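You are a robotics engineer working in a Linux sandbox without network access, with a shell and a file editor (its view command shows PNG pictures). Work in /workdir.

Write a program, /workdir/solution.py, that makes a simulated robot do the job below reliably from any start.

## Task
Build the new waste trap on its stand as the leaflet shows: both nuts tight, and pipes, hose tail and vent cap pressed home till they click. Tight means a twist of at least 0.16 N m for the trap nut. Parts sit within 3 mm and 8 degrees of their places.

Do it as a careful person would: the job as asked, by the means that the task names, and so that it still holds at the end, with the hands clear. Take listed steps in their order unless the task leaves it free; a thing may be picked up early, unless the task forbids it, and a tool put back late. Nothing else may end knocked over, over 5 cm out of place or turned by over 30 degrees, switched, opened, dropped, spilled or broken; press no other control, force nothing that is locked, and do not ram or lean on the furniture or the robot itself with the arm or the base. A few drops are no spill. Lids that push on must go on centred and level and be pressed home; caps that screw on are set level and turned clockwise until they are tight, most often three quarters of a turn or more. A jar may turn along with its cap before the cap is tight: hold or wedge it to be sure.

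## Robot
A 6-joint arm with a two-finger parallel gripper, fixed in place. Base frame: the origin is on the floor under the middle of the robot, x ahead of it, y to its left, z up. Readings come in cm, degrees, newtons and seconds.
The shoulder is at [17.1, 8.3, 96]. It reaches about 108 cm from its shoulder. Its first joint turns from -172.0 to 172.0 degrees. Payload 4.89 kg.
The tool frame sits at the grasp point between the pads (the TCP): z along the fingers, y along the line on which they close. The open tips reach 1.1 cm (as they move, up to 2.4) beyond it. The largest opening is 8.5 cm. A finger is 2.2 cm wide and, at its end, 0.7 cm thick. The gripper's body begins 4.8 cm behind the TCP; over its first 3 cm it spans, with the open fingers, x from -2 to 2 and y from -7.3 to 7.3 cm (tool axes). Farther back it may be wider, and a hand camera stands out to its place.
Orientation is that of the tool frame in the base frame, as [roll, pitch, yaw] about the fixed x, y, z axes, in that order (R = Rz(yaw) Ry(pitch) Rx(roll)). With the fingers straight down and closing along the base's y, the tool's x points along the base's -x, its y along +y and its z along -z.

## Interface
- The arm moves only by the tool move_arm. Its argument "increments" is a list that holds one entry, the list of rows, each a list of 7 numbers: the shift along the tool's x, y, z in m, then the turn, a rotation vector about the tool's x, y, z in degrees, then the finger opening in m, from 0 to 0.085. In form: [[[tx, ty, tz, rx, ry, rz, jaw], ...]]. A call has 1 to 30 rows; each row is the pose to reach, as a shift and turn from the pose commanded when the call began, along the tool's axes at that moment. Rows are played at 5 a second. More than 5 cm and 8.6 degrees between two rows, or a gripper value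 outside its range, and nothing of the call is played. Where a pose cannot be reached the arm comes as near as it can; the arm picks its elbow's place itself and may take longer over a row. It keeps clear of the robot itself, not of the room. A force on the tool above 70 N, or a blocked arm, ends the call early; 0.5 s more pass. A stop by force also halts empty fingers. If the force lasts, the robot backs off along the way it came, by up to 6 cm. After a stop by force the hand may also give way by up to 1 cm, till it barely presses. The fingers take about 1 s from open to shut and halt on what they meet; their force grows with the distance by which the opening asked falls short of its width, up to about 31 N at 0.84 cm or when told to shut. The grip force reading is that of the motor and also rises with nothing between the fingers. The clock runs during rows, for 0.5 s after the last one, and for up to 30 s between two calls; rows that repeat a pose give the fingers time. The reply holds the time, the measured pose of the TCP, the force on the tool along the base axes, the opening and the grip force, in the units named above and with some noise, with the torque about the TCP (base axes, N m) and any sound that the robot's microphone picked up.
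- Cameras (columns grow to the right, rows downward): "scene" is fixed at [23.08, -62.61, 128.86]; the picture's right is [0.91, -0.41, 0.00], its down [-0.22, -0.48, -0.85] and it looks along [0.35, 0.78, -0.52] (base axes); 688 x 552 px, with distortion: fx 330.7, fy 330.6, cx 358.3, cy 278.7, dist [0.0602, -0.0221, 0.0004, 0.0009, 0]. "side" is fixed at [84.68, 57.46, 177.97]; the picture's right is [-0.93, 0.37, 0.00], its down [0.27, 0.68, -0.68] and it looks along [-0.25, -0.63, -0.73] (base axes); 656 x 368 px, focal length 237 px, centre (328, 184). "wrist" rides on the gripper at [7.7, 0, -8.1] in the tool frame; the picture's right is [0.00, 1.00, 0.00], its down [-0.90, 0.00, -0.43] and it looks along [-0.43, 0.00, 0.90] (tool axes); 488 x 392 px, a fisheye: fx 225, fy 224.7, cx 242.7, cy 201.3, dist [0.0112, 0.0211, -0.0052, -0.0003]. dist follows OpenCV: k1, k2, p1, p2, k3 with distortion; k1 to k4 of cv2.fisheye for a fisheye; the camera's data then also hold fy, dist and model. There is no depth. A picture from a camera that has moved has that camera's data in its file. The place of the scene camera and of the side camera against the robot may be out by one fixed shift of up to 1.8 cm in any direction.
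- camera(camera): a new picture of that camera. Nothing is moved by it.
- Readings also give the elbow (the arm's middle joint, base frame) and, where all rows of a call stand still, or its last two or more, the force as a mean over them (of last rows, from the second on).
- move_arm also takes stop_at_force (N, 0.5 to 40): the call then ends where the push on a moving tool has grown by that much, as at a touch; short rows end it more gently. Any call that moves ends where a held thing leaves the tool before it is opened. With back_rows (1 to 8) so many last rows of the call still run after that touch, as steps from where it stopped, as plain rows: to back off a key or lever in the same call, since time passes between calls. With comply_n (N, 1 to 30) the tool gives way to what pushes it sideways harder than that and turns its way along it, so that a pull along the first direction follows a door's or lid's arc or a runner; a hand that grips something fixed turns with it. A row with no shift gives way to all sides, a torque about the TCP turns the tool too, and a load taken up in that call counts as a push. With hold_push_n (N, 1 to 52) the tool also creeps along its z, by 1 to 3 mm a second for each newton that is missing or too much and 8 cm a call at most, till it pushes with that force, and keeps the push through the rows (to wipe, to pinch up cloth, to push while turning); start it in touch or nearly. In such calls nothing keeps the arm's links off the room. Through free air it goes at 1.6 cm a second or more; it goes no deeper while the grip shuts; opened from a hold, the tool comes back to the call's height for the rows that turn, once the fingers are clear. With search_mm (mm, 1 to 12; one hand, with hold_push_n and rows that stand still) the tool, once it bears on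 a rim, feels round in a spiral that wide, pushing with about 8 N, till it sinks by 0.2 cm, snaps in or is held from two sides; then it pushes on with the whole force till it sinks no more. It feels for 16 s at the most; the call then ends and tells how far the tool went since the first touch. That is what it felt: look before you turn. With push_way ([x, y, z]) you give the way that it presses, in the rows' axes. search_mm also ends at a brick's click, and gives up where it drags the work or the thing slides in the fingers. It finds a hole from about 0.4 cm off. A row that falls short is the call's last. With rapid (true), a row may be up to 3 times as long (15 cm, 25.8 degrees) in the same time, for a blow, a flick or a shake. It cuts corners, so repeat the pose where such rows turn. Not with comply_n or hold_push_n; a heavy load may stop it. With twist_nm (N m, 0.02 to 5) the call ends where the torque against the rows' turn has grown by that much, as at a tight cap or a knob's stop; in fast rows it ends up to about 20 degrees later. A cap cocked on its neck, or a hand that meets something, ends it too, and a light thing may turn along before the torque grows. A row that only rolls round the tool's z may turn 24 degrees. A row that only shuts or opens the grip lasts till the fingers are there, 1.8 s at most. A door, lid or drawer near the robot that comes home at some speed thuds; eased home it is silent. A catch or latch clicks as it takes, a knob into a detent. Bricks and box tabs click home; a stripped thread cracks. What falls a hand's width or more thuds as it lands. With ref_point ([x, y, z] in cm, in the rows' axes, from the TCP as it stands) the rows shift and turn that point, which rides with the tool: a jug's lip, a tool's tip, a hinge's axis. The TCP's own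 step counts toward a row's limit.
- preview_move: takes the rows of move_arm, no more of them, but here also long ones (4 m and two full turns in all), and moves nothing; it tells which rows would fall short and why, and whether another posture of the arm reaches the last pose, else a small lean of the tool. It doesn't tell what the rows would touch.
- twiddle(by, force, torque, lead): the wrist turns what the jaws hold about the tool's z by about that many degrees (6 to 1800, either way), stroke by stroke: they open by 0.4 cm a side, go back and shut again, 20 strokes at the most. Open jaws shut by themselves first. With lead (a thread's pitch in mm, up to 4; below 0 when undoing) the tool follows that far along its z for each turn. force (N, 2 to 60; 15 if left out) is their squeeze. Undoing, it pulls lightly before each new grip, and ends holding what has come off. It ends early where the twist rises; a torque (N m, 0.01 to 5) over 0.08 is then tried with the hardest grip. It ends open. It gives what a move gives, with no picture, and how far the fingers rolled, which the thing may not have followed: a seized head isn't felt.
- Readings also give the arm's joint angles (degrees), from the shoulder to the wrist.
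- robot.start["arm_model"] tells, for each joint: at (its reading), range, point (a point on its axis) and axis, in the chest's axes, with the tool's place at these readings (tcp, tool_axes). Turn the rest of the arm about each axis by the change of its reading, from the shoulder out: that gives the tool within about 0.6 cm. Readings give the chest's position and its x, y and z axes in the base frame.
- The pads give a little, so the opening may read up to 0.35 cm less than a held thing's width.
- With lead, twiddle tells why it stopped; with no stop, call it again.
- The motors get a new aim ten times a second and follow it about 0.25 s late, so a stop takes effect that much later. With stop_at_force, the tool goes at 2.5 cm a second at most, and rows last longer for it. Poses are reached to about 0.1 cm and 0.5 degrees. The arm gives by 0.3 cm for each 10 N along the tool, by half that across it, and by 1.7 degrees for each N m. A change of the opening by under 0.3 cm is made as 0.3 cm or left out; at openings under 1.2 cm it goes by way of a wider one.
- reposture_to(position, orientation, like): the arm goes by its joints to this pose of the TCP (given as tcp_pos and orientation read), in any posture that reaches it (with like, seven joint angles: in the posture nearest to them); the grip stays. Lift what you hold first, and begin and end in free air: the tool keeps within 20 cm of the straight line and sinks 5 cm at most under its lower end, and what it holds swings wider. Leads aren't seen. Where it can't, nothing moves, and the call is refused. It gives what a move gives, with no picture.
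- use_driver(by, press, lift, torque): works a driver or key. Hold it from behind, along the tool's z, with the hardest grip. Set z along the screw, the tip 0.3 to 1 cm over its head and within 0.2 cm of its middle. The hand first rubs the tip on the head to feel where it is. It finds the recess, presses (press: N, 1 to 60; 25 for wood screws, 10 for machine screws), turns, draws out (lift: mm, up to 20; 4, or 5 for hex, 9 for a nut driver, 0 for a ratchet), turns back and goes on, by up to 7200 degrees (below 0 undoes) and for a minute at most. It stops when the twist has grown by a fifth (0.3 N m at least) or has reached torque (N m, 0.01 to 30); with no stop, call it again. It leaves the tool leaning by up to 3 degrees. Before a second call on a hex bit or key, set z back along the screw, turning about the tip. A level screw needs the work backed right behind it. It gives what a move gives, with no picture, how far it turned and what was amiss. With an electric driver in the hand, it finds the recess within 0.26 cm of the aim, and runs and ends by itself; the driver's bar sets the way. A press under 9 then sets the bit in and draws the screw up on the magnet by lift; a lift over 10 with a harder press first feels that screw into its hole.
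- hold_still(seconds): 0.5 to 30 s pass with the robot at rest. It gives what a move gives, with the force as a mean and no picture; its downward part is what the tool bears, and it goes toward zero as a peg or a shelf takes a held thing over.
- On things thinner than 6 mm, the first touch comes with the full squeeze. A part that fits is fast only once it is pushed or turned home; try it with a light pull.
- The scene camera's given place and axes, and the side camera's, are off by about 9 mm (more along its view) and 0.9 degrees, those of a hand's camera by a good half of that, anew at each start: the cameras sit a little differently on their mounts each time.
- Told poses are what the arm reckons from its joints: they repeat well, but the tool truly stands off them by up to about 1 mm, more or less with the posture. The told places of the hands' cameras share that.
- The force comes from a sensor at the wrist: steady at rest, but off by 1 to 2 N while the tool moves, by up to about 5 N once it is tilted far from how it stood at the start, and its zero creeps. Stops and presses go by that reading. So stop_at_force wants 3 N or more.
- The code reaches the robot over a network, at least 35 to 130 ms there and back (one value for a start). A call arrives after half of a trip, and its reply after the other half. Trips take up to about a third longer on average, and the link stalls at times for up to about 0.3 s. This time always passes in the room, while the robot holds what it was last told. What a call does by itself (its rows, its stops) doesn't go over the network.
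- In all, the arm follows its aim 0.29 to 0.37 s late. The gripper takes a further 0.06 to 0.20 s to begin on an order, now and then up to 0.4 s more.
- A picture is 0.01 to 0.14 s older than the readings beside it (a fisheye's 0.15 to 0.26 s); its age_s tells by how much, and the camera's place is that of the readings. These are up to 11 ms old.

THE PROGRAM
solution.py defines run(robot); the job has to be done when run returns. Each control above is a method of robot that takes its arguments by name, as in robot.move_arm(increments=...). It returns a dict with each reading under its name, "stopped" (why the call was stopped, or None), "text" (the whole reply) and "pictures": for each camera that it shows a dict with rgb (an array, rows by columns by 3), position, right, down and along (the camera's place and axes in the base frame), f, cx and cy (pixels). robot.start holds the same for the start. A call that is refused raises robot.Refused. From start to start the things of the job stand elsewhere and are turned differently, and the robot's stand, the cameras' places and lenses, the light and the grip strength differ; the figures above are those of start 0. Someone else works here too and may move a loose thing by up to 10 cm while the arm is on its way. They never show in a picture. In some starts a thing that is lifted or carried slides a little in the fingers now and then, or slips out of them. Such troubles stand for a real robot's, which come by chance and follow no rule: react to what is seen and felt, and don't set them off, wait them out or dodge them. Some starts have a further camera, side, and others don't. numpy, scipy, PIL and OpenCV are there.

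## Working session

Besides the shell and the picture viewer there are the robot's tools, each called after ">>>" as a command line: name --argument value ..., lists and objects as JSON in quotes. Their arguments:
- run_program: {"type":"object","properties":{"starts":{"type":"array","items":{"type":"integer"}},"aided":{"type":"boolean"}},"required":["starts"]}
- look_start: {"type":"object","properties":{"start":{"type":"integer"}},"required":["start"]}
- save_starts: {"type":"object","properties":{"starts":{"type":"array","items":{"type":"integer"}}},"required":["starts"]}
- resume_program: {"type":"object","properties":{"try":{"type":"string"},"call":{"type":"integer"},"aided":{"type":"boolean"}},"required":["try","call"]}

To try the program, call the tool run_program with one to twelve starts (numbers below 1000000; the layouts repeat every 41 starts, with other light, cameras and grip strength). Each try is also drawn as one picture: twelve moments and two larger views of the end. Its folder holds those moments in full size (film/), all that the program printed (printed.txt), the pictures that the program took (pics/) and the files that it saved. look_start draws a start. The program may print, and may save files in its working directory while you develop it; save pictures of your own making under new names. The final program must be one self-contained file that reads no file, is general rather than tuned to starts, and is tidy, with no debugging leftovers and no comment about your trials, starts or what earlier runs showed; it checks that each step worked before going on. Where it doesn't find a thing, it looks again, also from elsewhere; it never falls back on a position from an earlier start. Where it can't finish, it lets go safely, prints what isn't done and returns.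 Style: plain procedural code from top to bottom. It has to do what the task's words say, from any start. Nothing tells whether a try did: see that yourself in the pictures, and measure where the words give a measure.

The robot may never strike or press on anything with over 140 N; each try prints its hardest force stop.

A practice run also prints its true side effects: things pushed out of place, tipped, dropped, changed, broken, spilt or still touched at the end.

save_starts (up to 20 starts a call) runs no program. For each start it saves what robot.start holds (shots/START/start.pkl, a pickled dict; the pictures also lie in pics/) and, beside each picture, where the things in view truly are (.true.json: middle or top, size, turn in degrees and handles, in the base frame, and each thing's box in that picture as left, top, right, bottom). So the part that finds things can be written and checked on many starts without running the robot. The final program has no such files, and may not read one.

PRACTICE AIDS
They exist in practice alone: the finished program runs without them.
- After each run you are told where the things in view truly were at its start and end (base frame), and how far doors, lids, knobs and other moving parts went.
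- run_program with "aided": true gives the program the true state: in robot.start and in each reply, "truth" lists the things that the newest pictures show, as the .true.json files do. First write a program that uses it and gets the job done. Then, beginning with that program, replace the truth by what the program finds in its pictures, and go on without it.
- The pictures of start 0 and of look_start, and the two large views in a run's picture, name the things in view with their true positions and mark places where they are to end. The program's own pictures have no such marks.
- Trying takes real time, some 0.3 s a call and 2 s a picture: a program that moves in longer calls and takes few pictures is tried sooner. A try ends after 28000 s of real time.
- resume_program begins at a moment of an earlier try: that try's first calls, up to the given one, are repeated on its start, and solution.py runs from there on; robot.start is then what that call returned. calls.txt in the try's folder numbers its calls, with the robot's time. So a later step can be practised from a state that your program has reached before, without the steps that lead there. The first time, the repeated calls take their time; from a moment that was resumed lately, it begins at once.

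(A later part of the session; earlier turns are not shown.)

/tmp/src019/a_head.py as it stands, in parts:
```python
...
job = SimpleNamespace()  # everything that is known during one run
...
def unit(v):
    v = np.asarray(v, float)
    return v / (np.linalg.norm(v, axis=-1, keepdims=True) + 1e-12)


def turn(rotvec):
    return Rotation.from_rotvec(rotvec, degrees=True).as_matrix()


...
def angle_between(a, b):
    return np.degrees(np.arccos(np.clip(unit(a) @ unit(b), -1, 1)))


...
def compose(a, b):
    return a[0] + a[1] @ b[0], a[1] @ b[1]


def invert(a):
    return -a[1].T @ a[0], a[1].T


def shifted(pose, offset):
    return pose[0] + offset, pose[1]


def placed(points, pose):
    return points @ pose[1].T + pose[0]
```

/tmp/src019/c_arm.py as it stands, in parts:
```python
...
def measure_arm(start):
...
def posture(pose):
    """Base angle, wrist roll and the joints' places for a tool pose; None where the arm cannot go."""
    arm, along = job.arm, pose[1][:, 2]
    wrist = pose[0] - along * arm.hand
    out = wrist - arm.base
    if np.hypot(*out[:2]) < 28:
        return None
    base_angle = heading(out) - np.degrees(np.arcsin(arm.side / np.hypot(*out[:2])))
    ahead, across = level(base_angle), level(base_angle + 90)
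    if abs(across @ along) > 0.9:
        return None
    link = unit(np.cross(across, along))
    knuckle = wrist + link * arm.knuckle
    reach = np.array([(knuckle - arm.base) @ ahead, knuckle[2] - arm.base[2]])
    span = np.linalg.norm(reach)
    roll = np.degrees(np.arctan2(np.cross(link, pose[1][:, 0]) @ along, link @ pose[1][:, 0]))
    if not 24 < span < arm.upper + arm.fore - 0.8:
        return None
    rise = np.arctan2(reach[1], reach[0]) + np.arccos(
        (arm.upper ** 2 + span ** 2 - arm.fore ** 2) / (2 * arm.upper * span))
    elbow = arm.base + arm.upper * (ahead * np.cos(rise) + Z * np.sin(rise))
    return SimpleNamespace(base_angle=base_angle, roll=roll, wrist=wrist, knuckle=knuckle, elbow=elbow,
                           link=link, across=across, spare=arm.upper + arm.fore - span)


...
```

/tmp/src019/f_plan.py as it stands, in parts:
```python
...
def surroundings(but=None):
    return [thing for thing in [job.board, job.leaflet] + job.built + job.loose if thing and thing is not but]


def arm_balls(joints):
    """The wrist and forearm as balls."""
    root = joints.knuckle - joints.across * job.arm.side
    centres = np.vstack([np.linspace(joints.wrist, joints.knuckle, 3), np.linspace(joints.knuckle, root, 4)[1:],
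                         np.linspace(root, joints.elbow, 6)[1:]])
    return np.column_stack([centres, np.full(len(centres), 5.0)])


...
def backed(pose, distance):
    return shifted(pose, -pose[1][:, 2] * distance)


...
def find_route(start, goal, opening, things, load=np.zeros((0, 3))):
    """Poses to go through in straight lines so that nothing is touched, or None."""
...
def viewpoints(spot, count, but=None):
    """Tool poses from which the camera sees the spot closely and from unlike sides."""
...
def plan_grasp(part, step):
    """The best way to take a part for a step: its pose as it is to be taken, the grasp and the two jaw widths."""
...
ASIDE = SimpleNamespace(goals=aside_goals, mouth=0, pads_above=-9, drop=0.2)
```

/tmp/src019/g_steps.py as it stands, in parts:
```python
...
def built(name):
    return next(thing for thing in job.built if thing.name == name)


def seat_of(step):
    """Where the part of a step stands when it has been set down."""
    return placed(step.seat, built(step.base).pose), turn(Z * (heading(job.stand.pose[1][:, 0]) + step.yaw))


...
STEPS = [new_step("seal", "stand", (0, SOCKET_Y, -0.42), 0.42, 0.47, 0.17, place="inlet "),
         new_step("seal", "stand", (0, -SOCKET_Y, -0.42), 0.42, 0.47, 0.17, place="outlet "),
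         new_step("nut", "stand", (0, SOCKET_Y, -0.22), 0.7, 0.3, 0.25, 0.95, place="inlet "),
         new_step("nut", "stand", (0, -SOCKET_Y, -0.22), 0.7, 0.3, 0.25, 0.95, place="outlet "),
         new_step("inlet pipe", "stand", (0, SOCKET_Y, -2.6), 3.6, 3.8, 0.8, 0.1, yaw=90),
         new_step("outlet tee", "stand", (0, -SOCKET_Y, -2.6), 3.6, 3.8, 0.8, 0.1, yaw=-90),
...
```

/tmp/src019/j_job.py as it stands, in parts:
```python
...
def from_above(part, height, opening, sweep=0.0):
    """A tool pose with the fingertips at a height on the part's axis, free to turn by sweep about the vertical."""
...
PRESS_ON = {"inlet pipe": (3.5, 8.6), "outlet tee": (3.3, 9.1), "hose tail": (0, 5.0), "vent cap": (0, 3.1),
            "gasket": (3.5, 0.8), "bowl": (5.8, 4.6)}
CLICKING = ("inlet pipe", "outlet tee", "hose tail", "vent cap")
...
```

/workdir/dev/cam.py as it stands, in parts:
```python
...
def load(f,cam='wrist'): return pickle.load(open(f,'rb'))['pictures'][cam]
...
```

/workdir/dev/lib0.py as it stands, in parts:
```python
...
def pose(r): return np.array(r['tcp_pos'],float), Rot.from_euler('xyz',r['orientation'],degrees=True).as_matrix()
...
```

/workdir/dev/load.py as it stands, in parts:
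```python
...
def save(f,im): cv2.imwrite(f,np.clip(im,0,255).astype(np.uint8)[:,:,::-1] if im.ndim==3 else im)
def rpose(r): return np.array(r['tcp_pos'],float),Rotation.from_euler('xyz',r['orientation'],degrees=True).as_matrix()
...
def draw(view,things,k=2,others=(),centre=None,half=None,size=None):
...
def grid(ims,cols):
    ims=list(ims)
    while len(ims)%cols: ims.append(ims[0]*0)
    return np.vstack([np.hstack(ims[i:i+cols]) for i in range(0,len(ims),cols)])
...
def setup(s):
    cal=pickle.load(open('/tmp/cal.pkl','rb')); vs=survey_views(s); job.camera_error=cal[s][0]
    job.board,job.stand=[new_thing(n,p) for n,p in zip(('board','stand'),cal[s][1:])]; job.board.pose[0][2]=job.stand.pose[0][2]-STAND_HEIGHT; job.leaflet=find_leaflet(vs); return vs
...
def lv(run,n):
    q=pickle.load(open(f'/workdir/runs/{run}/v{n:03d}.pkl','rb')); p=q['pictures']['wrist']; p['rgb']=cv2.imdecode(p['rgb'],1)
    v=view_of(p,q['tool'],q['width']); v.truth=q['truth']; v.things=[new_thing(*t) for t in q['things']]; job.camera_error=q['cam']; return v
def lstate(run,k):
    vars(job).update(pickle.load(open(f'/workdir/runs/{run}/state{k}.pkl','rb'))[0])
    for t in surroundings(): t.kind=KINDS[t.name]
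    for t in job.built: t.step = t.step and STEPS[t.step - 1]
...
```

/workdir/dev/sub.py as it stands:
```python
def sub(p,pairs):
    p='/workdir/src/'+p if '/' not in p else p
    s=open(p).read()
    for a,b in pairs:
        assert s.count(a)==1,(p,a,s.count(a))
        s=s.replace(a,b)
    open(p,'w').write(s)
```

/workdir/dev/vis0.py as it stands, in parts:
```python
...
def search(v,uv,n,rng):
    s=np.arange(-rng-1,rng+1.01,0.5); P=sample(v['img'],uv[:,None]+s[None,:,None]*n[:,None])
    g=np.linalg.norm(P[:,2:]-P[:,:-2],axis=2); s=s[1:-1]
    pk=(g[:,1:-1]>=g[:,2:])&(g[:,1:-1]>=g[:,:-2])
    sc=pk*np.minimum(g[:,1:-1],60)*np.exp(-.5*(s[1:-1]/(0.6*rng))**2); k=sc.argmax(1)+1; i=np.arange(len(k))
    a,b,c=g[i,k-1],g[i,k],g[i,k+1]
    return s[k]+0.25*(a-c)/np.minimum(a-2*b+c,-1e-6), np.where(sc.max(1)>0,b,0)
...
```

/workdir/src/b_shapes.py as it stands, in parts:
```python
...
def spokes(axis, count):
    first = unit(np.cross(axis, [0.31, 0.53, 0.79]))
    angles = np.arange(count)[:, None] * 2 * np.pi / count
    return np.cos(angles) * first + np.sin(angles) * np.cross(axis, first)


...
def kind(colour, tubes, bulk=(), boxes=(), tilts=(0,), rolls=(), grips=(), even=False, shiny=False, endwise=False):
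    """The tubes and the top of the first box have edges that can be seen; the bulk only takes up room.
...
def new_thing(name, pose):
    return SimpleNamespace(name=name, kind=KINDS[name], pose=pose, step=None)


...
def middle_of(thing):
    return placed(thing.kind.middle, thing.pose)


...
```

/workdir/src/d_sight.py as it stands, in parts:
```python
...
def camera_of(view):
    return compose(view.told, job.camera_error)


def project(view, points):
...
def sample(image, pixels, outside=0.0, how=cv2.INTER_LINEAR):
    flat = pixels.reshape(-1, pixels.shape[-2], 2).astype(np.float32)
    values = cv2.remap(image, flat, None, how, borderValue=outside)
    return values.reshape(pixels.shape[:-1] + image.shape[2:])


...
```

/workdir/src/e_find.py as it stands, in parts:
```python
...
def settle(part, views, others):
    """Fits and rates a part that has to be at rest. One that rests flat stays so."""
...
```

```bash
cd /workdir; cat > /tmp/e.py <<'EOF'
exec(open('/workdir/dev/sub.py').read())
sub('f_plan.py',[('''    root = joints.knuckle - joints.across * job.arm.side
    centres = np.vstack([np.linspace(joints.wrist, joints.knuckle, 3), np.linspace(joints.knuckle, root, 4)[1:],
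                         np.linspace(root, joints.elbow, 6)[1:]])
''','''    root = joints.knuckle - joints.across * job.arm.side
    centres = np.vstack([joints.wrist - joints.along * 4, np.linspace(joints.wrist, joints.knuckle + joints.link * 4, 4),
                         np.linspace(joints.knuckle, root - joints.across * 3, 5),
                         np.linspace(root + unit(root - joints.elbow) * 6, joints.elbow, 11)])
''')])
sub('c_arm.py',[('''                           link=link, across=across, spare''','''                           along=along, link=link, across=across, spare''')])
EOF
python3 /tmp/e.py; ls runs | tail -30; ls runs/019_start40 | grep state | head -20
cat > /tmp/t3.py <<'EOF'
exec(open('/workdir/dev/load.py').read())
import os,re
for s in [int(a) for a in sys.argv[1:]]:
    st=pickle.load(open(f'shots/{s}/start.pkl','rb'))
    R=sorted(glob.glob(f'runs/0*_start{s}/state*.pkl'),key=lambda f:(-int(f[5:8]),int(re.search(r'state(\d+)',f).group(1))))
    if R: lstate(R[0].split('/')[1],int(re.search(r'state(\d+)',R[0]).group(1)))
    else:
        vs=setup(s); job.loose=list(pickle.load(open(f'/tmp/det{s}.pkl','rb'))[0]); job.built=[job.stand]
    measure_arm(st); job.pose=rpose(st); job.misses=[]; job.held=None
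    line=f'{s} x{job.stand.pose[0][0]:.0f}'; t=time.time()
    if 'stranded_parts' in globals(): line+=' STRANDED '+str([p.name for p in stranded_parts()])+' t%.0f'%(time.time()-t)
    for sp in STEPS:
        p=next((q for q in job.loose if q.name==sp.name),None); t0=time.time(); tag=sp.name.split()[-1][:4]
        if p is None: line+=f' {tag} MISSING'; p=new_thing(sp.name,None)
        else:
          vp=viewpoints(middle_of(p),2,p); pl=plan_grasp(p,sp)
          if pl is None:
            line+=f'\n   {tag} NONE {middle_of(p)} r {np.linalg.norm((middle_of(p)-job.arm.base)[:2]):.0f} tilt {angle_between(p.pose[1][:,2],Z):.0f} aside {plan_grasp(p,ASIDE) is not None}\n'
          else:
            tool=compose(pl.pose,pl.grasp); g=compose(pl.goal,pl.grasp); load=placed(p.kind.points[::5],invert(pl.grasp))
            R=[find_route(a,b,8.5,surroundings()) for a,b in zip([job.pose]+vp,vp)]+[find_route(vp[-1],backed(tool,6),pl.widths[1],surroundings()),find_route(shifted(tool,Z*4),shifted(g,Z*(sp.mouth+4)),pl.widths[0],surroundings(p),load)]
            line+=f' {tag} {pl.cost:.1f} {angle_between(tool[1][:,2],-Z):.0f}/{angle_between(g[1][:,2],-Z):.0f}'+(f' w{pl.widths[0]}' if pl.widths[0]!=p.kind.grips[0][2] else '')+('' if all(R) and len(vp)==2 else f' ROUTE{[r is not None for r in R]}')+(f' T{time.time()-t0:.0f}' if time.time()-t0>6 else '')+' |'
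            job.pose=backed(g,5)
        job.loose=[q for q in job.loose if q is not p]; p.pose=seat_of(sp); p.pose=shifted(p.pose,-Z*sp.sinks); p.step=sp; job.built.append(p)
        if p.name=='nut':
            try: from_above(p,.7,6.72,-300)
            except Trouble as e: line+=' NUT-ABOVE'
        if p.name in CLICKING:
            try: from_above(p,PRESS_ON[p.name][1]+.5,PRESS_ON[p.name][0])
            except Trouble as e: line+=' PRESS-ABOVE'
    print(line,'t %.0f'%(time.time()-t),flush=True)
EOF
cat > /tmp/r3.sh <<'EOF'
export OMP_NUM_THREADS=1; cd /workdir; python3 $1 0 1 2 3 4 5 6 7 8 9 > /tmp/o1 2>&1 & python3 $1 10 12 13 24 26 28 31 37 40 > /tmp/o2 2>&1; wait; cat /tmp/o1 /tmp/o2
EOF
time sh /tmp/r3.sh /tmp/t3.py
```

```text
010_start26
010_start28
010_start31
010_start37
010_start4
010_start40
010_start7
011_start0
012_start0
013_start0
014_start0
015_start0
016_start0
017_start0
018_start0
018_start1
018_start2
018_start4
019_start10
019_start12
019_start13
019_start2
019_start28
019_start3
019_start40
019_start5
019_start6
019_start7
019_start8
019_start9
state144.pkl
state206.pkl
state264.pkl
state31.pkl
state333.pkl
state360.pkl
state394.pkl
state428.pkl
state462.pkl
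state491.pkl
state58.pkl
state593.pkl
state86.pkl
Traceback (most recent call last):
  File "/tmp/t3.py", line 6, in <module>
    if R: lstate(R[0].split('/')[1],int(re.search(r'state(\d+)',R[0]).group(1)))
          ~~~~~~^^^^^^^^^^^^^^^^^^^^^^^^^^^^^^^^^^^^^^^^^^^^^^^^^^^^^^^^^^^^^^^^
  File "<string>", line 54, in lstate
AttributeError: 'types.SimpleNamespace' object has no attribute 'step'
10 x68 seal 1.5 0/0 | seal 1.5 0/0 | nut 0.2 0/0 | nut 0.2 0/0 | pipe 1.2 40/45 | tee 5.6 41/60 w4.2 | valv 0.4 0/0 | floa 0.6 0/0 | tail 1.8 13/75 | cap 0.2 0/0 | gask 1.4 0/0 | bowl 0.7 0/0 | stra 0.5 0/0 | t 34
12 x83 seal 1.5 0/0 | seal 1.5 0/0 | nut 0.2 0/0 | nut 0.2 0/0 |
   pipe NONE [91.53 18.83 76.47] r 88 tilt 97 aside True
 tee 0.2 0/0 |
   valv NONE [ 93.7  -22.11  74.47] r 90 tilt 92 aside True
 floa 0.6 0/0 | tail 1.2 45/45 | cap 0.2 0/0 | gask 1.3 0/0 | bowl 0.7 0/0 | stra 0.6 26/0 | t 52
13 x88 seal 1.5 0/0 | seal 1.5 0/0 | nut 0.2 0/0 | nut 0.2 0/0 | pipe 4.4 15/75 w3.8 | tee 1.9 45/45 | valv 1.6 29/60 | floa 0.9 15/15 | tail 2.7 21/75 | cap 0.2 0/0 | gask 1.3 0/0 | bowl 0.7 15/15 | stra 0.7 0/0 | t 24
24 x83 seal 1.5 0/0 | seal 1.5 0/0 | nut 0.2 0/0 | nut 0.3 4/15 | pipe 4.7 31/75 | tee 4.5 33/75 | valv 3.0 2/60 | floa 0.7 0/0 | tail 1.1 45/45 | cap 0.2 0/0 | gask 1.4 0/0 | bowl 0.7 0/0 | stra 0.5 0/0 | t 25
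26 x83 seal 1.5 0/0 | seal 1.5 0/0 | nut 0.2 0/0 | nut 0.2 1/0 | pipe 0.8 13/30 | tee 2.1 30/60 | valv 0.4 0/0 | floa 0.6 0/0 | tail 1.8 15/75 | cap 0.2 0/0 | gask 1.4 0/0 | bowl 0.7 0/0 | stra 0.5 0/0 | t 25
28 x88 seal 1.5 0/0 | seal 1.5 0/0 | nut 0.2 1/0 | nut 0.2 0/0 | pipe 1.8 40/45 | tee 1.9 45/45 | valv 0.5 0/0 | floa 0.6 0/0 |
   tail NONE [ 99.   -25.28  75.39] r 96 tilt 114 aside True
 cap 0.4 15/15 | gask 1.4 0/0 | bowl 1.4 30/30 | stra 0.7 0/0 | t 34
31 x68 seal 1.5 0/0 | seal 1.5 0/0 | nut 0.2 0/0 | nut 0.2 0/0 | pipe 1.2 35/45 | tee 1.6 42/45 | valv 0.4 0/0 | floa 0.6 0/0 | tail 1.8 15/75 w1.78 | cap 0.2 0/0 | gask 1.4 0/0 | bowl 0.7 0/0 | stra 0.5 0/0 | t 24
37 x83 seal 1.5 0/0 | seal 1.5 0/0 | nut 0.2 0/0 | nut 0.2 0/0 | pipe 4.4 31/75 | tee 4.5 33/75 | valv 0.4 0/0 | floa 0.6 1/0 | tail 1.7 57/60 | cap 0.6 7/30 | gask 1.3 0/0 | bowl 0.7 0/0 | stra 0.5 0/0 | t 24
40 x83 seal 1.5 0/0 | seal 1.5 0/0 | nut 0.2 0/0 | nut 0.2 0/0 | pipe 2.5 41/45 | tee 1.8 45/45 | valv 0.4 0/0 | floa 3.0 9/90 | tail 1.0 29/60 | cap 0.2 0/0 | gask 1.4 0/0 |
   bowl NONE [97.08 49.89 76.21] r 104 tilt 58 aside False
 stra 0.5 0/0 | t 25
real	4m28.820s
user	4m26.:00s
sys	0m1.896s
```

```bash
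cd /workdir; cat runs/01[89]*/log.txt | grep '    >' | sed -E 's/^ *[0-9]+ v[0-9]+ +> //; s/\[.*//; s/-?[0-9]+(\.[0-9]+)?/N/g' | sort | uniq -c | sort -rn | cut -c1-260 | head -40; grep -h -E "blocked" runs/01[89]*/log.txt | cut -c1-250 | head
```

```text
    344 stopped in row N: the force on the tool changed by as much as was asked; the commanded pose now lies on the ro 
    218 stopped in row N: the force on the tool changed by as much as was asked; the commanded pose now lies on the r 
     75 None heard: snap 
     32 stopped in row N: the torque grew by the amount asked; the commanded pose is now the measured one 
     26 stopped in row N: the held thing left the tool; the commanded pose is now the measured one 
     17 stopped in row N: the arm was blocked (forearm on something outside); the commanded pose is now the measured  
     11 stopped in row N: the arm was blocked (forearm on something outside); the commanded pose is now the measured o 
     11 None the tool went since the first touch: 
     10 stopped in row N: it sank and bears again, or is held from two sides; the commanded pose is now the measured o the tool went since the first touch: 
      7 None heard: pop 
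      6 stopped in row N: the held thing left the tool; the commanded pose is now the measured one heard: thud 
      2 stopped in row N: the held thing left the tool; the commanded pose is now the measured one heard: pop 
      2 stopped in row N: the force on the tool changed by as much as was asked; the commanded pose now lies on the r heard: pop 
      2 None heard: thud 
      1 stopped in row N: the held thing left the tool; the commanded pose is now the measured one heard: snap 
  504 v69     > stopped in row 14: the arm was blocked (forearm on something outside); the commanded pose is now the measured  [86.67 14.91 94.72] [ 3.1 -4.1  0.4]
  510 v69     > stopped in row 5: the arm was blocked (forearm on something outside); the commanded pose is now the measured o [86.67 14.94 94.4 ] [-1.1 -2.1  1.6]
  516 v69     > stopped in row 18: the arm was blocked (forearm on something outside); the commanded pose is now the measured  [86.97 14.89 93.99] [-2.2 -1.   2.4]
  526 v69     > stopped in row 14: the arm was blocked (forearm on something outside); the commanded pose is now the measured  [86.66 14.92 94.22] [ 4.1 -5.2 -0.5]
 1221 v162     > stopped in row 8: the arm was blocked (forearm on something outside); the commanded pose is now the measured o [70.89 15.55 95.31] [1.4 0.4 1. ]
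 1234 v162     > stopped in row 13: the arm was blocked (forearm on something outside); the commanded pose is now the measured  [70.96 15.33 95.41] [1.3 0.  1.4]
 1247 v162     > stopped in row 12: the arm was blocked (forearm on something outside); the commanded pose is now the measured  [70.74 15.4  95.43] [2.1 0.  1.1]
 1252 v162     > stopped in row 5: the arm was blocked (forearm on something outside); the commanded pose is now the measured o [70.6  15.43 94.65] [1.6 0.5 1.3]
 1259 v162     > stopped in row 15: the arm was blocked (forearm on something outside); the commanded pose is now the measured  [70.81 15.58 95.33] [1.6 0.3 1.1]
 1264 v162     > stopped in row 5: the arm was blocked (forearm on something outside); the commanded pose is now the measured o [70.64 15.56 94.43] [1.4 0.6 1.7]
```

```bash
cd /workdir; for s in 2 3 5 6 7 8 9 10 12 13 28 40; do echo "== $s"; grep -h TROUBLE runs/019_start$s/log.txt | sed -E 's/^ *([0-9]+) v[0-9]+ TROUBLE/\1/' | tr '\n' ';' | cut -c1-900; echo; done; cat dev/tr.py dev/fin.py dev/ins.py
```

```text
== 2
753 the hose tail slipped out of the fingers;

== 3
890 the vent cap has been moved;

== 5
707 the outlet tee does not go into its place;

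== 6
294 the fingers met something on their way in;

== 7
592 the outlet tee slipped out of the fingers;850 a pose is out of reach;

== 8
779 the outlet tee has not clicked;829 the outlet tee does not sit in its place;1040 there is no clear way;1047 the check valve slipped out of the fingers;1419 the hose tail does not go into its place;

== 9
422 the stand has been moved;790 the check valve does not sit in its place;944 there is no clear way;948 there is no clear way;

== 10

== 12
786 the check valve slipped out of the fingers;1158 the vent cap slipped out of the fingers;1333 the vent cap does not go into its place;1525 the vent cap does not go into its place;1721 the vent cap does not go into its place;1916 the vent cap does not go into its place;2106 the vent cap does not go into its place;2297 the vent cap does not go into its place;2373 the vent cap slipped out of the fingers;2436 the vent cap slipped out of the fingers;

== 13
912 the hose tail does not sit in its place;

== 28
1239 the fingers met something on their way in;1407 the strainer slipped out of the fingers;

== 40

import sys,re
# tr.py run [context] : troubles with context
run=sys.argv[1]; n=int(sys.argv[2]) if len(sys.argv)>2 else 4
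L=open(f'/workdir/runs/{run}/log.txt').read().split('\n')
def sh(l):
    l=re.sub(r' +',' ',l); l=l.replace('stopped in row','row').replace('the force on the tool changed by as much as was asked; the commanded pose now lies on the r','FORCE').replace('the commanded pose is now the measured one','').replace('the tool went since the first touch:','went')
    return re.sub(r'(?<![\d])0\.','.',l)[:170]
L2=[]
for l in L:
    if not L2 or l!=L2[-1]: L2.append(l)
L=L2
if len(sys.argv)>3:
    a,b=int(sys.argv[2]),int(sys.argv[3])
    for l in L:
        if l and a<=int(l.split()[0])<=b and not (len(sys.argv)>4 and re.search(sys.argv[4],l)): print(sh(l))
else:
    last=-1
    for i,l in enumerate(L):
        if 'TROUBLE' in l:
            for j in range(max(last+1,i-n),i+1): print(sh(L[j]))
            print(); last=i
import sys,glob,pickle,numpy as np
for d in sorted(sum((glob.glob(f'/workdir/runs/{a}*') for a in sys.argv[1:]),[])):
    T={}
    for f in sorted(glob.glob(d+'/v*.pkl'))[-5:]:
        for t in pickle.load(open(f,'rb'))['truth']: T[t['name']]=t
    if 'trap bend stand' not in T: print(d,'no truth'); continue
    s=T['trap bend stand']; out=d.split('/')[-1]+' stand %s y%.0f'%(s['centre'][:2],s['yaw'])
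    for n,y in (('inlet pipe',None),('outlet tee',None),('hose tail',10.8),('vent cap',-4.6),('waste gasket',4.6),('waste bowl',4.6),('basket strainer',4.6)):
        t=T.get(n)
        if t and y is None: out+=' | %s y%.0f t%d'%(n[:5],t['yaw'],t['tilt'])
        elif t: out+=' | %s %.1f %.1f z%.1f'%(n.split()[-1][:5],t['centre'][0]-s['centre'][0],t['centre'][1]-s['centre'][1]-y,t['centre'][2])
    print(out)
import sys,re,glob
for f in sorted(sum((glob.glob(f'/workdir/runs/{a}*/log.txt') for a in sys.argv[1:]),[])):
    print(f.split('/')[-2]); cur=''; prev=None
    for l in open(f):
        if '=====' in l:
            if cur: print(cur)
            cur='  '+l.split('=====')[1].split('call')[0].strip()+':'; prev=None
        m=re.search(r'short \[(.*?)\]',l)
        if m and m.group(1)!=prev: prev=m.group(1); cur+=' %.2f'%float(prev.split()[2])
        if ' aim ' in l: cur+=' a'
        if ' peck ' in l: cur+=' |'
        if 'first touch' in l: cur+=' S'
        if 'pop' in l: cur+=' POP'
        if 'TROUBLE' in l: cur+=' T'
        m=re.search(r'plan .* lean (\S+)',l)
        if m: cur+=' ('+m.group(1)+')'
    print(cur)
```

```bash
cd /workdir; python3 dev/tr.py 019_start7 835 880; echo; python3 dev/tr.py 019_start9 925 1000; echo; python3 dev/tr.py 019_start8 1025 1050; echo;  python3 dev/tr.py 019_start3 880 892; python3 dev/tr.py 019_start9 410 423
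```

```text
 835 v108 grip vent float 2.00 2.00
 837 v109 held [.01 .05 .03] [-.71 -.13 -. ] sh 1.00 n 16 ERR [-.04 -.12 -.1 ] tilt 1 yaw -75.0
 841 v110 held [-.05 . -.02] [ .02 -.55 .01] sh 1.00 n 15 ERR [ .05 -.14 -.12] tilt 1 yaw -84.0
 841 v110 built .76 319.00 [83.11 5.88 86. ] -.37
 841 v110 aim [ .03 -.02 . ] [.01 .02 5.45]
 844 v111 held [ .02 .02 -. ] [-.5 .73 -.02] sh .99 n 16 ERR [ .01 -.2 -.11] tilt 1 yaw -84.0
 844 v111 built .75 313.00 [83.11 5.88 86. ] -.37
 844 v111 aim [-.02 -.02 . ] [-.05 -.04 2.16]
 844 v111 peck [. . .]
 850 v111 > row 20: FORCE [83.04 1.24 96.39] [-.5 .3 .3]
 850 v111 short [ .04 -. -.02] [-.5 .3 .3]
 850 v112 held [-.11 -.06 -.56] [ -.78 -42.3 -.32] sh .88 n 27 ERR [ .09 -.24 .48] tilt 0 yaw -85.0
 850 v112 TROUBLE a pose is out of reach
 852 v112 aside .26 [69.73 41.9 74.93] .00
 865 v112 > row 30: FORCE [70.83 40.96 78.59] [-.8 1. 2.8]

 937 v129 before grasp .86 30
 937 v129 final check valve [75.56 8.74 75.63] tilt 90.8 sh .81 n 99 m 11 ERR [-.04 -.06 -.07] tilt 90 yaw -4.0
 942 v129 grip check valve 1.20 1.16
 944 v130 held [.02 .02 .03] [-.04 -.1 -.07] sh .74 n 17 ERR [-.05 -.06 -.04] tilt 90 yaw -5.0
 944 v130 aside 2.30 [ 72.62 -30.68 75.21] 30.00
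 944 v130 TROUBLE there is no clear way
 948 v130 aside 2.30 [ 72.62 -30.68 75.21] 30.00
 948 v130 TROUBLE there is no clear way
 951 v130 aside 2.30 [ 72.62 -30.68 75.21] 30.00
 966 v130 > row 8: FORCEo [ 72.65 -31.9 77.75] [-.2 .2 .2]
 982 v133 review check valve [ 72.65 -30.18 74.95] tilt 29.9 sh .47 n 91 m -0 ERR [-.05 -1.28 -.75] tilt 90 yaw .0
 982 v133 refound check valve [ 72.66 -28.94 75.54] tilt 84.6 sh .76 n 90 m 8 ERR [-.04 -.04 -.16] tilt 90 yaw .0
 997 v136 built .65 925.00 [78.16 -4.06 85.94] -.50
 997 v136 ===== check valve call 524 real 1603

 1032 v131 before grasp .45 26
 1032 v131 final check valve [73.34 -7.56 76.24] tilt .3 sh .75 n 86 m 12 ERR [ .04 .04 -.16] tilt 0 yaw -93.0
 1038 v131 grip check valve 1.20 1.22
 1040 v132 held [-.03 .02 -.02] [-.18 -.19 .11] sh .98 n 16 ERR [-.02 .02 -.2 ] tilt 1 yaw -93.0
 1040 v132 TROUBLE there is no clear way
 1043 v132 aside .02 [ 65.56 -28.02 74.85] .00
 1046 v132 > row 4: the held thing left the tool;  [ 65.55 -28.65 83.07] [-.2 1.3 2.8]
 1047 v132 TROUBLE the check valve slipped out of the fingers

 886 v116 review vent cap [ 84.22 -32.76 76.45] tilt .0 sh .87 n 119 m 22 ERR [ .02 .14 -.15] tilt 0 yaw 143.0
 886 v116 plan .16 lean 0/0 (3.50 5.00) tcp [ . -. 3.43] cam el 46
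 890 v117 before grasp .00 58
 890 v117 TROUBLE the vent cap has been moved
 411 v58 grip inlet pipe 5.20 5.12
 413 v59 held [-.06 .02 .02] [-.24 -.91 .95] sh .86 n 109 ERR [-.05 -.06 -.1 ] tilt 85 yaw 158.0
 419 v60 held [-.07 .03 .08] [-.57 1.2 -.18] sh .79 n 115 ERR [-.02 .1 -.17] tilt 1 yaw -149.0
 419 v60 built .60 103.00 [78.15 -4.05 85.94] .41
 419 v60 aim [-.01 .09 -. ] [.16 .17 7.45]
 422 v61 held [ . -.02 -. ] [.45 .42 .19] sh .77 n 112 ERR [-.03 .11 -.15] tilt 0 yaw -149.0
 422 v61 built .17 56.00 [78.15 -4.05 85.94] .41
 422 v61 TROUBLE the stand has been moved
```

```bash
cd /workdir; for d in runs/018* runs/019*; do echo -n "$d: "; grep -h ' built ' $d/log.txt | awk '{print $NF}' | uniq | head -22 | tr '\n' ' '; echo; done; python3 dev/fin.py 018 019; grep -h "yaw error" runs/019*/log.txt | awk '{print $NF}' | tr '\n' ' '
```

```text
runs/018_start0: 0.02 0.05 0.14 0.25 0.27 -0.02 -0.09 -0.04 -0.01 -0.22 -0.15 -0.21 -0.24 -0.29 -0.16 0.10 -0.10 0.02 0.17 0.14 0.18 -0.26 
runs/018_start1: -0.03 -0.13 -0.02 -0.24 -0.21 -0.01 0.18 0.31 0.29 -0.16 -0.31 -0.06 0.35 0.14 0.43 0.41 0.40 0.22 0.21 -0.25 0.48 0.35 
runs/018_start2: -0.04 -0.03 0.08 -0.12 -0.09 -0.04 -0.10 -0.08 -0.09 -0.22 -0.30 -0.09 0.01 0.08 0.03 0.10 0.09 -0.25 -0.12 -0.04 -0.11 0.09 
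runs/018_start4: 0.04 0.14 0.10 0.32 0.12 0.07 0.06 0.18 0.17 0.31 0.34 0.31 0.40 0.32 0.13 0.06 0.13 -0.23 -0.04 -0.11 0.09 0.02 
runs/019_start10: -0.03 0.02 0.13 0.02 0.07 0.24 0.34 -0.32 -0.37 -0.53 -0.13 -0.37 -0.28 -0.24 -0.38 -0.20 -0.28 -0.12 
runs/019_start12: -0.06 -0.04 -0.29 -0.55 -0.50 -0.23 -0.27 -0.36 -0.30 -0.47 -0.27 -0.25 -0.50 -0.61 -0.50 -0.56 -0.75 -0.21 -0.79 -0.81 -0.77 -0.75 
runs/019_start13: -0.05 -0.06 -0.22 -0.26 -0.21 0.28 0.31 0.02 0.19 0.12 0.14 0.16 0.14 0.06 0.16 0.11 0.16 0.30 0.42 0.24 0.30 0.05 
runs/019_start2: -0.00 -0.06 -0.18 -0.29 -0.71 -0.21 -0.08 -0.45 -0.07 -0.51 -0.42 -0.48 -0.39 -0.46 -0.43 -0.35 -0.55 -0.35 -0.46 -0.37 -0.42 
runs/019_start28: -0.07 -0.08 -0.05 -0.07 -0.16 -0.09 0.09 0.39 -0.03 -0.60 -0.12 0.13 -0.04 0.18 -0.03 0.17 0.05 0.60 0.51 0.47 0.37 0.55 
runs/019_start3: 0.08 0.10 0.11 -0.08 -0.31 0.28 0.48 -0.16 0.07 0.31 0.51 0.32 0.34 0.26 0.27 0.21 0.36 0.34 0.38 0.30 0.36 
runs/019_start40: -0.06 -0.01 0.05 0.19 0.18 0.07 0.25 -0.22 -0.47 -0.14 -0.05 -0.01 -0.07 0.02 -0.09 -0.04 -0.01 0.27 0.11 0.31 0.49 
runs/019_start5: -0.01 -0.04 0.21 0.26 0.18 0.02 0.08 0.03 -0.42 -0.03 -0.00 0.10 -0.03 -0.11 -0.10 0.18 0.04 -0.75 -0.82 -0.80 -0.95 -0.81 
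runs/019_start6: 0.00 -0.15 -0.03 0.06 0.32 0.47 0.60 0.67 0.11 0.14 0.06 0.21 0.15 0.07 0.12 0.03 0.05 0.00 0.01 0.10 0.03 0.08 
runs/019_start7: -0.10 0.11 0.07 0.00 0.11 0.23 0.04 -0.30 -0.15 -0.11 -0.01 -0.10 -0.16 -0.37 -0.24 -0.30 -0.23 -0.22 -0.19 -0.14 -0.27 
runs/019_start8: -0.09 -0.05 -0.13 0.02 -0.27 0.24 0.26 -0.08 0.07 0.38 -0.03 -0.12 0.01 0.72 0.57 0.69 0.71 0.75 0.69 0.66 0.67 0.65 
runs/019_start9: -0.04 0.09 -0.03 -0.10 -0.18 0.22 0.41 -0.08 -0.36 -0.14 -0.17 0.16 -0.31 -0.69 -0.66 -0.79 -0.70 -0.50 -0.67 -0.64 -0.09 -0.21 
018_start0 stand [73.1, 1.0] y-90 | inlet y-91 t0 | outle y-89 t0 | tail 0.1 0.0 z92.6 | cap -0.1 0.0 z94.1 | gaske 0.0 0.0 z92.3 | bowl 0.0 0.0 z92.8 | strai 0.0 0.0 z94.9
018_start1 stand [73.1, 11.0] y-90 | inlet y-91 t0 | outle y-90 t0 | tail 0.1 0.0 z92.6 | cap 0.0 0.0 z94.1 | gaske 0.0 0.0 z92.3 | bowl 0.1 0.0 z92.8 | strai 0.1 -0.1 z94.9
018_start2 stand [78.2, -4.0] y-90 | inlet y-98 t0 | outle y-90 t0 | tail 0.8 0.0 z92.7 | cap 0.0 0.0 z94.1 | gaske -8.4 -40.4 z75.5 | bowl -0.1 0.0 z92.2 | strai -7.3 26.0 z77.0
018_start4 stand [68.1, 6.0] y-90 | inlet y-90 t0 | outle y-91 t0 | tail 0.0 0.0 z92.6 | cap 0.0 0.0 z94.2 | gaske 0.1 -0.1 z92.3 | bowl 0.0 0.0 z92.9 | strai 0.0 -0.1 z94.9
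019_start10 stand [68.1, 1.0] y-90 | inlet y-90 t0 | outle y-91 t0 | tail 0.0 0.0 z92.6 | cap 0.0 0.0 z94.1 | gaske 0.0 0.1 z92.3 | bowl 0.0 0.1 z92.8 | strai 0.0 0.0 z94.9
019_start12 stand [83.1, 1.0] y-90 | inlet y-93 t0 | outle y-91 t0 | tail 0.3 0.0 z92.6 | cap -0.1 0.0 z94.1 | gaske 0.0 0.1 z92.3 | bowl 0.1 0.0 z92.8 | strai 0.1 0.0 z94.9
019_start13 stand [88.1, 11.0] y-90 | inlet y-88 t0 | outle y-88 t0 | tail -0.2 0.0 z92.6 | cap 0.1 0.1 z94.1 | gaske 0.0 0.1 z92.3 | bowl 0.0 0.1 z92.8 | strai 0.0 0.1 z94.9
019_start2 stand [78.3, -3.9] y-90 | inlet y-90 t0 | outle y-90 t0 | tail 0.0 0.0 z92.6 | cap -0.1 0.0 z94.1 | gaske 0.0 0.0 z92.3 | bowl 0.0 -0.1 z92.8 | strai 0.0 -0.1 z94.9
019_start28 stand [87.4, 11.5] y-95 | inlet y-95 t0 | outle y-96 t0 | tail 1.0 -0.1 z92.6 | cap -0.4 0.0 z94.1 | gaske 0.4 0.0 z92.3 | bowl 0.4 -0.1 z92.8 | strai 0.4 0.0 z94.9
019_start3 stand [83.1, 6.0] y-90 | inlet y-89 t0 | outle y-89 t0 | tail -0.1 0.0 z92.6 | cap 0.0 0.0 z94.1 | gaske 0.0 0.0 z92.3 | bowl 0.0 0.0 z92.8 | strai 0.0 -0.1 z94.9
019_start40 stand [83.1, 16.0] y-90 | inlet y-103 t0 | outle y-91 t0 | tail 1.4 -0.2 z92.6 | cap -0.1 0.0 z94.1 | gaske -0.1 0.0 z92.3 | bowl -0.1 0.0 z92.8 | strai -0.2 0.0 z94.9
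019_start5 stand [73.1, 6.0] y-90 | inlet y-92 t0 | outle y-91 t0 | tail 0.3 0.0 z92.6 | cap 0.0 0.0 z94.1 | gaske 0.0 -0.1 z92.3 | bowl 0.0 0.0 z92.8 | strai 0.0 -0.1 z94.9
019_start6 stand [68.0, 10.9] y-90 | inlet y-90 t0 | outle y-90 t0 | tail 0.1 -0.0 z92.6 | cap 0.1 -0.0 z94.1 | gaske -0.1 0.1 z92.3 | bowl 0.0 0.0 z92.8 | strai 0.0 0.0 z94.9
019_start7 stand [83.1, 6.0] y-90 | inlet y-91 t0 | outle y-90 t0 | tail 0.1 0.0 z92.6 | cap 0.0 0.0 z94.1 | gaske 0.0 -0.1 z92.3 | bowl 0.0 -0.1 z92.8 | strai 0.0 0.0 z94.9
019_start8 stand [73.3, 4.1] y-89 | inlet y-90 t0 | outle y-88 t0 | tail 0.0 0.0 z92.6 | cap 0.0 0.0 z94.1 | gaske 0.0 0.1 z92.3 | bowl 0.0 0.0 z92.8 | strai 0.0 0.0 z94.9
019_start9 stand [78.1, -4.0] y-90 | inlet y-90 t0 | outle y-90 t0 | tail 0.0 0.0 z92.6 | cap 0.0 0.0 z94.1 | gaske 0.0 0.0 z92.3 | bowl 0.0 0.0 z92.8 | strai 0.0 0.0 z94.9
-0.98 0.66 80.82 0.52 0.30 1.28 0.05 119.48 -0.78 99.84 -1.24 -0.03 -1.92 -1.57 -1.63 -6.10 -0.11 101.39 0.17 80.30 1.54 0.31 99.37 0.49 0.30 2.14 1.50 1.20 -121.35 -0.53 79.50 -0.82 -100.67 0.35 78.41 0.44 40.15 0.74 1.17 1.19 2.90 -0.55 59.24 1.45 0.37 57.34 0.12 0.53 -0.34 -120.60 1.19 97.51 -0.44 39.35 1.79 0.78 -59.25 -0.59 1.17 -60.47 -0.59 -0.80 -58.78 -0.68 2.74 1.33 -1.36 -0.38 0.30 
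```

```bash
cd /workdir; cat > /tmp/q.py <<'EOF'
import json,glob,numpy as np,collections
known={'red seal','trap nut','inlet pipe','outlet tee','blue check valve','yellow vent float','hose tail','vent cap','waste gasket','waste bowl','basket strainer'}
for s in range(41):
    T={}
    for f in glob.glob(f'shots/{s}/pics/*.true.json')+glob.glob(f'shots/{s}/*.true.json'):
        j=json.load(open(f)); j=j if isinstance(j,list) else j.get('things',j)
        for t in j: T[(t['name'],round(t['centre'][1]/3))]=t
    P=[t for t in T.values() if t['name'] in known]; O=[t for t in T.values() if t['name'] not in known and t['name'] not in('teal work board','trap bend stand','waste trap leaflet')]
    b=[t for t in T.values() if t['name']=='teal work board'][0]
    odd=[(t['name'].split()[-1],t['tilt']) for t in P if t['tilt']>3 and t['name'] not in('inlet pipe','outlet tee','hose tail')]
    out=f"{s} b{b['centre'][:2]} n{len(P)} {odd}"
    for o in O:
        d=min(P,key=lambda t:np.hypot(*(np.array(t['centre'])-o['centre'])[:2]))
        out+=f" | {o['name']} {o['centre']} {o['size']} d{np.hypot(*(np.array(d['centre'])-o['centre'])[:2]):.0f}"
    print(out)
EOF
python3 /tmp/q.py
```

```text
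Traceback (most recent call last):
  File "/tmp/q.py", line 9, in <module>
    b=[t for t in T.values() if t['name']=='teal work board'][0]
      ~~~~~~~~~~~~~~~~~~~~~~~~~~~~~~~~~~~~~~~~~~~~~~~~~~~~~~~^^^
IndexError: list index out of range
```

```bash
cd /workdir; ls shots/3 pics | head -20; cat dev/listtruth.py
```

```text
pics:
a.png
b.png
r0.png
r1.png
r2.png

shots/3:
pics
start.pkl
import json,glob,pickle,sys
for s in map(int,sys.argv[1:]):
    th={}
    for f in glob.glob(f'shots/{s}/pics/*.true.json'):
        for t in json.load(open(f))['things']:
            th[(t['name'],tuple(t['centre']))]=t
    d=pickle.load(open(f'shots/{s}/start.pkl','rb'))
    print('== start',s,d['tcp_pos'],d['orientation'],'sh',d['arm_model']['point'][1],d['chest position'],'scene',d['pictures']['scene']['position'], {k:v['rgb'].shape for k,v in d['pictures'].items()})
    for k in sorted(th):
        t=th[k]; print('   %-20s'%t['name'],t['centre'],t['size'],t['yaw'],t['tilt'],t['foot_top_z'],{a:b for a,b in t.items() if a not in('name','centre','size','yaw','tilt','foot_top_z','box')} or '')
```

```bash
cd /workdir; sed -i "s/b=\[t for t in T.values() if t\['name'\]=='teal work board'\]\[0\]/b=([t for t in T.values() if t['name']=='teal work board']+[dict(centre=[0,0])])[0]/" /tmp/q.py; python3 /tmp/q.py | cut -c1-260
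```

```text
0 b[0, 0] n13 [('bowl', 59)]
1 b[67.6, 11.0] n13 [('nut', 16), ('nut', 23)]
2 b[0, 0] n13 [('nut', 21), ('cap', 90)]
3 b[0, 0] n13 []
4 b[62.6, 6.0] n13 [('nut', 21)]
5 b[0, 0] n13 [('valve', 90)]
6 b[62.6, 11.0] n13 []
7 b[0, 0] n13 [('cap', 90)]
8 b[67.6, 6.0] n13 [('float', 90)]
9 b[0, 0] n13 []
10 b[62.6, 1.0] n13 []
11 b[77.6, 11.0] n13 [('cap', 21)]
12 b[0, 0] n13 [('strainer', 26), ('valve', 90)]
13 b[0, 0] n13 [('valve', 90)]
14 b[0, 0] n13 [('cap', 90)]
15 b[82.6, 11.0] n13 [('strainer', 22)]
16 b[0, 0] n13 [('float', 90)]
17 b[0, 0] n13 []
18 b[0, 0] n13 [('float', 90)]
19 b[0, 0] n13 [('cap', 90)]
20 b[0, 0] n13 [('bowl', 59)]
21 b[0, 0] n13 []
22 b[67.6, 1.0] n12 []
23 b[67.6, 11.0] n13 [('nut', 20)]
24 b[0, 0] n13 [('valve', 115), ('nut', 19)]
25 b[0, 0] n13 [('bowl', 59)]
26 b[77.6, -4.0] n13 []
27 b[0, 0] n13 []
28 b[82.6, 11.0] n12 []
29 b[77.6, 1.0] n13 []
30 b[67.6, 6.0] n13 [('float', 90), ('nut', 19), ('cap', 22)]
31 b[62.6, 1.0] n13 []
32 b[67.6, 6.0] n13 [('bowl', 59), ('float', 90)]
33 b[0, 0] n13 [('nut', 20)]
34 b[62.6, -4.0] n13 [('cap', 90)]
35 b[0, 0] n13 []
36 b[0, 0] n13 [('bowl', 59), ('nut', 20)]
37 b[0, 0] n13 [('cap', 24)]
38 b[77.6, 1.0] n13 []
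39 b[0, 0] n13 [('bowl', 59), ('float', 90)]
40 b[0, 0] n13 [('bowl', 59), ('float', 90)]
```

```bash
cd /workdir; cat > /tmp/c1.py <<'EOF'
exec(open('/workdir/dev/load.py').read())
import re
ims=[]
for f in sorted(glob.glob('runs/01[89]*/log.txt')):
    run=f.split('/')[1]
    for l in open(f):
        if ' final vent cap' in l or (' held ' in l and cur and cnt<3 and 0):
            n=int(l.split()[1][1:]); out=f'{run} v{n} '+l[l.index('tilt'):].strip()[:10]+' true '+l.split('tilt')[-1].strip()[:4]
            cap=[t for t in lv(run,n+1).things if t.name=='vent cap'][0]; v=lv(run,n); cap=[t for t in v.things if t.name=='vent cap'][0]
            vs=[lv(run,k) for k in (n-2,n-1,n)]
            job.board=v.things[0]; oth=[t for t in v.things if t.name!='vent cap']
            fl=new_thing('vent cap',compose(cap.pose,(cap.kind.middle*2*Z,turn(X*180))))
            job.stand=[t for t in v.things if t.name=='stand'][0]
            a,b=settle(new_thing('vent cap',cap.pose),vs,oth),settle(fl,vs,oth); out+=' m %.0f/%.0f'%(a.merit,b.merit)
            for w in vs:
                facing=unit(camera_of(w)[0]-middle_of(cap))@cap.pose[1][:,2]; face=placed(Z*3.03*(facing>0),cap.pose)
                i,r=(np.median(sample(w.rgb,project(w,face+spokes(cap.pose[1][:,2],24)*rad))) for rad in (1.15,1.58))
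                out+=' | f%.2f %.2f'%(facing,i/r)
            print(out)
            if abs(cap.pose[1][2,2])<.9 or len(ims)<3: ims+=[draw(w,[],centre=middle_of(cap),half=3.2,size=200) for w in vs]
        cur=0
save('/tmp/a.png',grid(ims,6))
EOF
python3 /tmp/c1.py
```

```text
018_start0 v137 tilt 0.0 s true 0 ya m 29/14 | f0.89 1.11 | f0.89 1.14 | f0.90 1.18
018_start1 v128 tilt 0.0 s true 0 ya m 21/6 | f0.90 1.13 | f0.90 1.18 | f0.91 1.29
018_start2 v163 tilt 90.3  true 90 y m 52/31 | f-0.54 0.76 | f-0.46 0.68 | f-0.45 0.80
018_start4 v144 tilt 0.0 s true 0 ya m 26/20 | f0.89 1.10 | f0.89 1.11 | f0.90 1.11
019_start10 v117 tilt 0.0 s true 0 ya m 30/18 | f0.89 1.10 | f0.89 1.20 | f0.90 1.09
019_start12 v146 tilt 0.0 s true 0 ya m 17/16 | f0.91 1.15 | f0.90 1.30 | f0.91 1.15
019_start12 v156 tilt 0.3 s true 180  m 54/34 | f0.90 0.48 | f0.91 0.28 | f0.91 0.38
019_start12 v170 tilt 0.2 s true 180  m 45/43 | f0.90 0.47 | f0.90 0.29 | f0.91 0.28
019_start12 v184 tilt 0.4 s true 180  m 51/27 | f0.90 0.48 | f0.90 0.32 | f0.91 0.40
019_start12 v198 tilt 0.1 s true 180  m 53/35 | f0.90 0.48 | f0.90 0.29 | f0.91 0.47
019_start12 v212 tilt 0.5 s true 180  m 52/41 | f0.90 0.51 | f0.91 0.28 | f0.91 0.22
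019_start12 v226 tilt 0.3 s true 180  m 53/34 | f0.90 0.30 | f0.91 0.41 | f0.91 0.48
019_start12 v240 tilt 0.3 s true 180  m 47/40 | f0.90 0.48 | f0.91 0.30 | f0.91 0.23
019_start12 v250 tilt 0.3 s true 180  m 55/38 | f0.91 0.25 | f0.90 0.41 | f0.91 0.24
019_start12 v262 tilt 86.0  true 90 y m 7/24 | f-0.79 0.97 | f-0.45 1.05 | f-0.02 1.00
019_start12 v268 tilt 180.0 true 180  m 56/24 | f-0.90 0.46 | f-0.90 0.31 | f-0.41 0.38
019_start12 v272 tilt 90.9  true 90 y m 30/21 | f0.40 1.05 | f-0.09 1.12 | f0.94 1.16
019_start13 v152 tilt 0.0 s true 0 ya m 24/20 | f0.86 1.15 | f0.90 1.07 | f0.90 1.09
019_start2 v135 tilt 89.7  true 90 y m 51/31 | f-0.32 0.85 | f-0.62 0.65 | f-0.43 0.86
019_start28 v137 tilt 0.0 s true 0 ya m 17/17 | f0.90 1.37 | f0.90 1.12 | f0.98 1.18
019_start3 v126 tilt 0.0 s true 0 ya m 14/9 | f0.90 1.08 | f0.90 1.13 | f0.91 1.22
019_start40 v119 tilt 0.0 s true 0 ya m 23/12 | f0.88 1.15 | f0.88 1.10 | f0.89 1.09
019_start5 v139 tilt 0.0 s true 0 ya m 27/19 | f0.90 1.31 | f0.90 1.13 | f0.91 1.15
019_start6 v136 tilt 0.0 s true 0 ya m 17/3 | f0.89 1.06 | f0.89 1.16 | f0.90 1.12
019_start7 v141 tilt 86.2  true 90 y m 26/14 | f-0.23 0.88 | f-0.09 0.97 | f-0.04 0.99
019_start7 v145 tilt 90.0  true 90 y m 38/31 | f-0.09 0.99 | f-0.40 0.68 | f-0.16 0.94
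019_start8 v182 tilt 0.0 s true 0 ya m 23/14 | f0.89 1.08 | f0.88 1.15 | f0.90 1.32
019_start9 v174 tilt 0.0 s true 0 ya m 22/27 | f0.89 1.26 | f0.89 1.08 | f0.98 1.22
```

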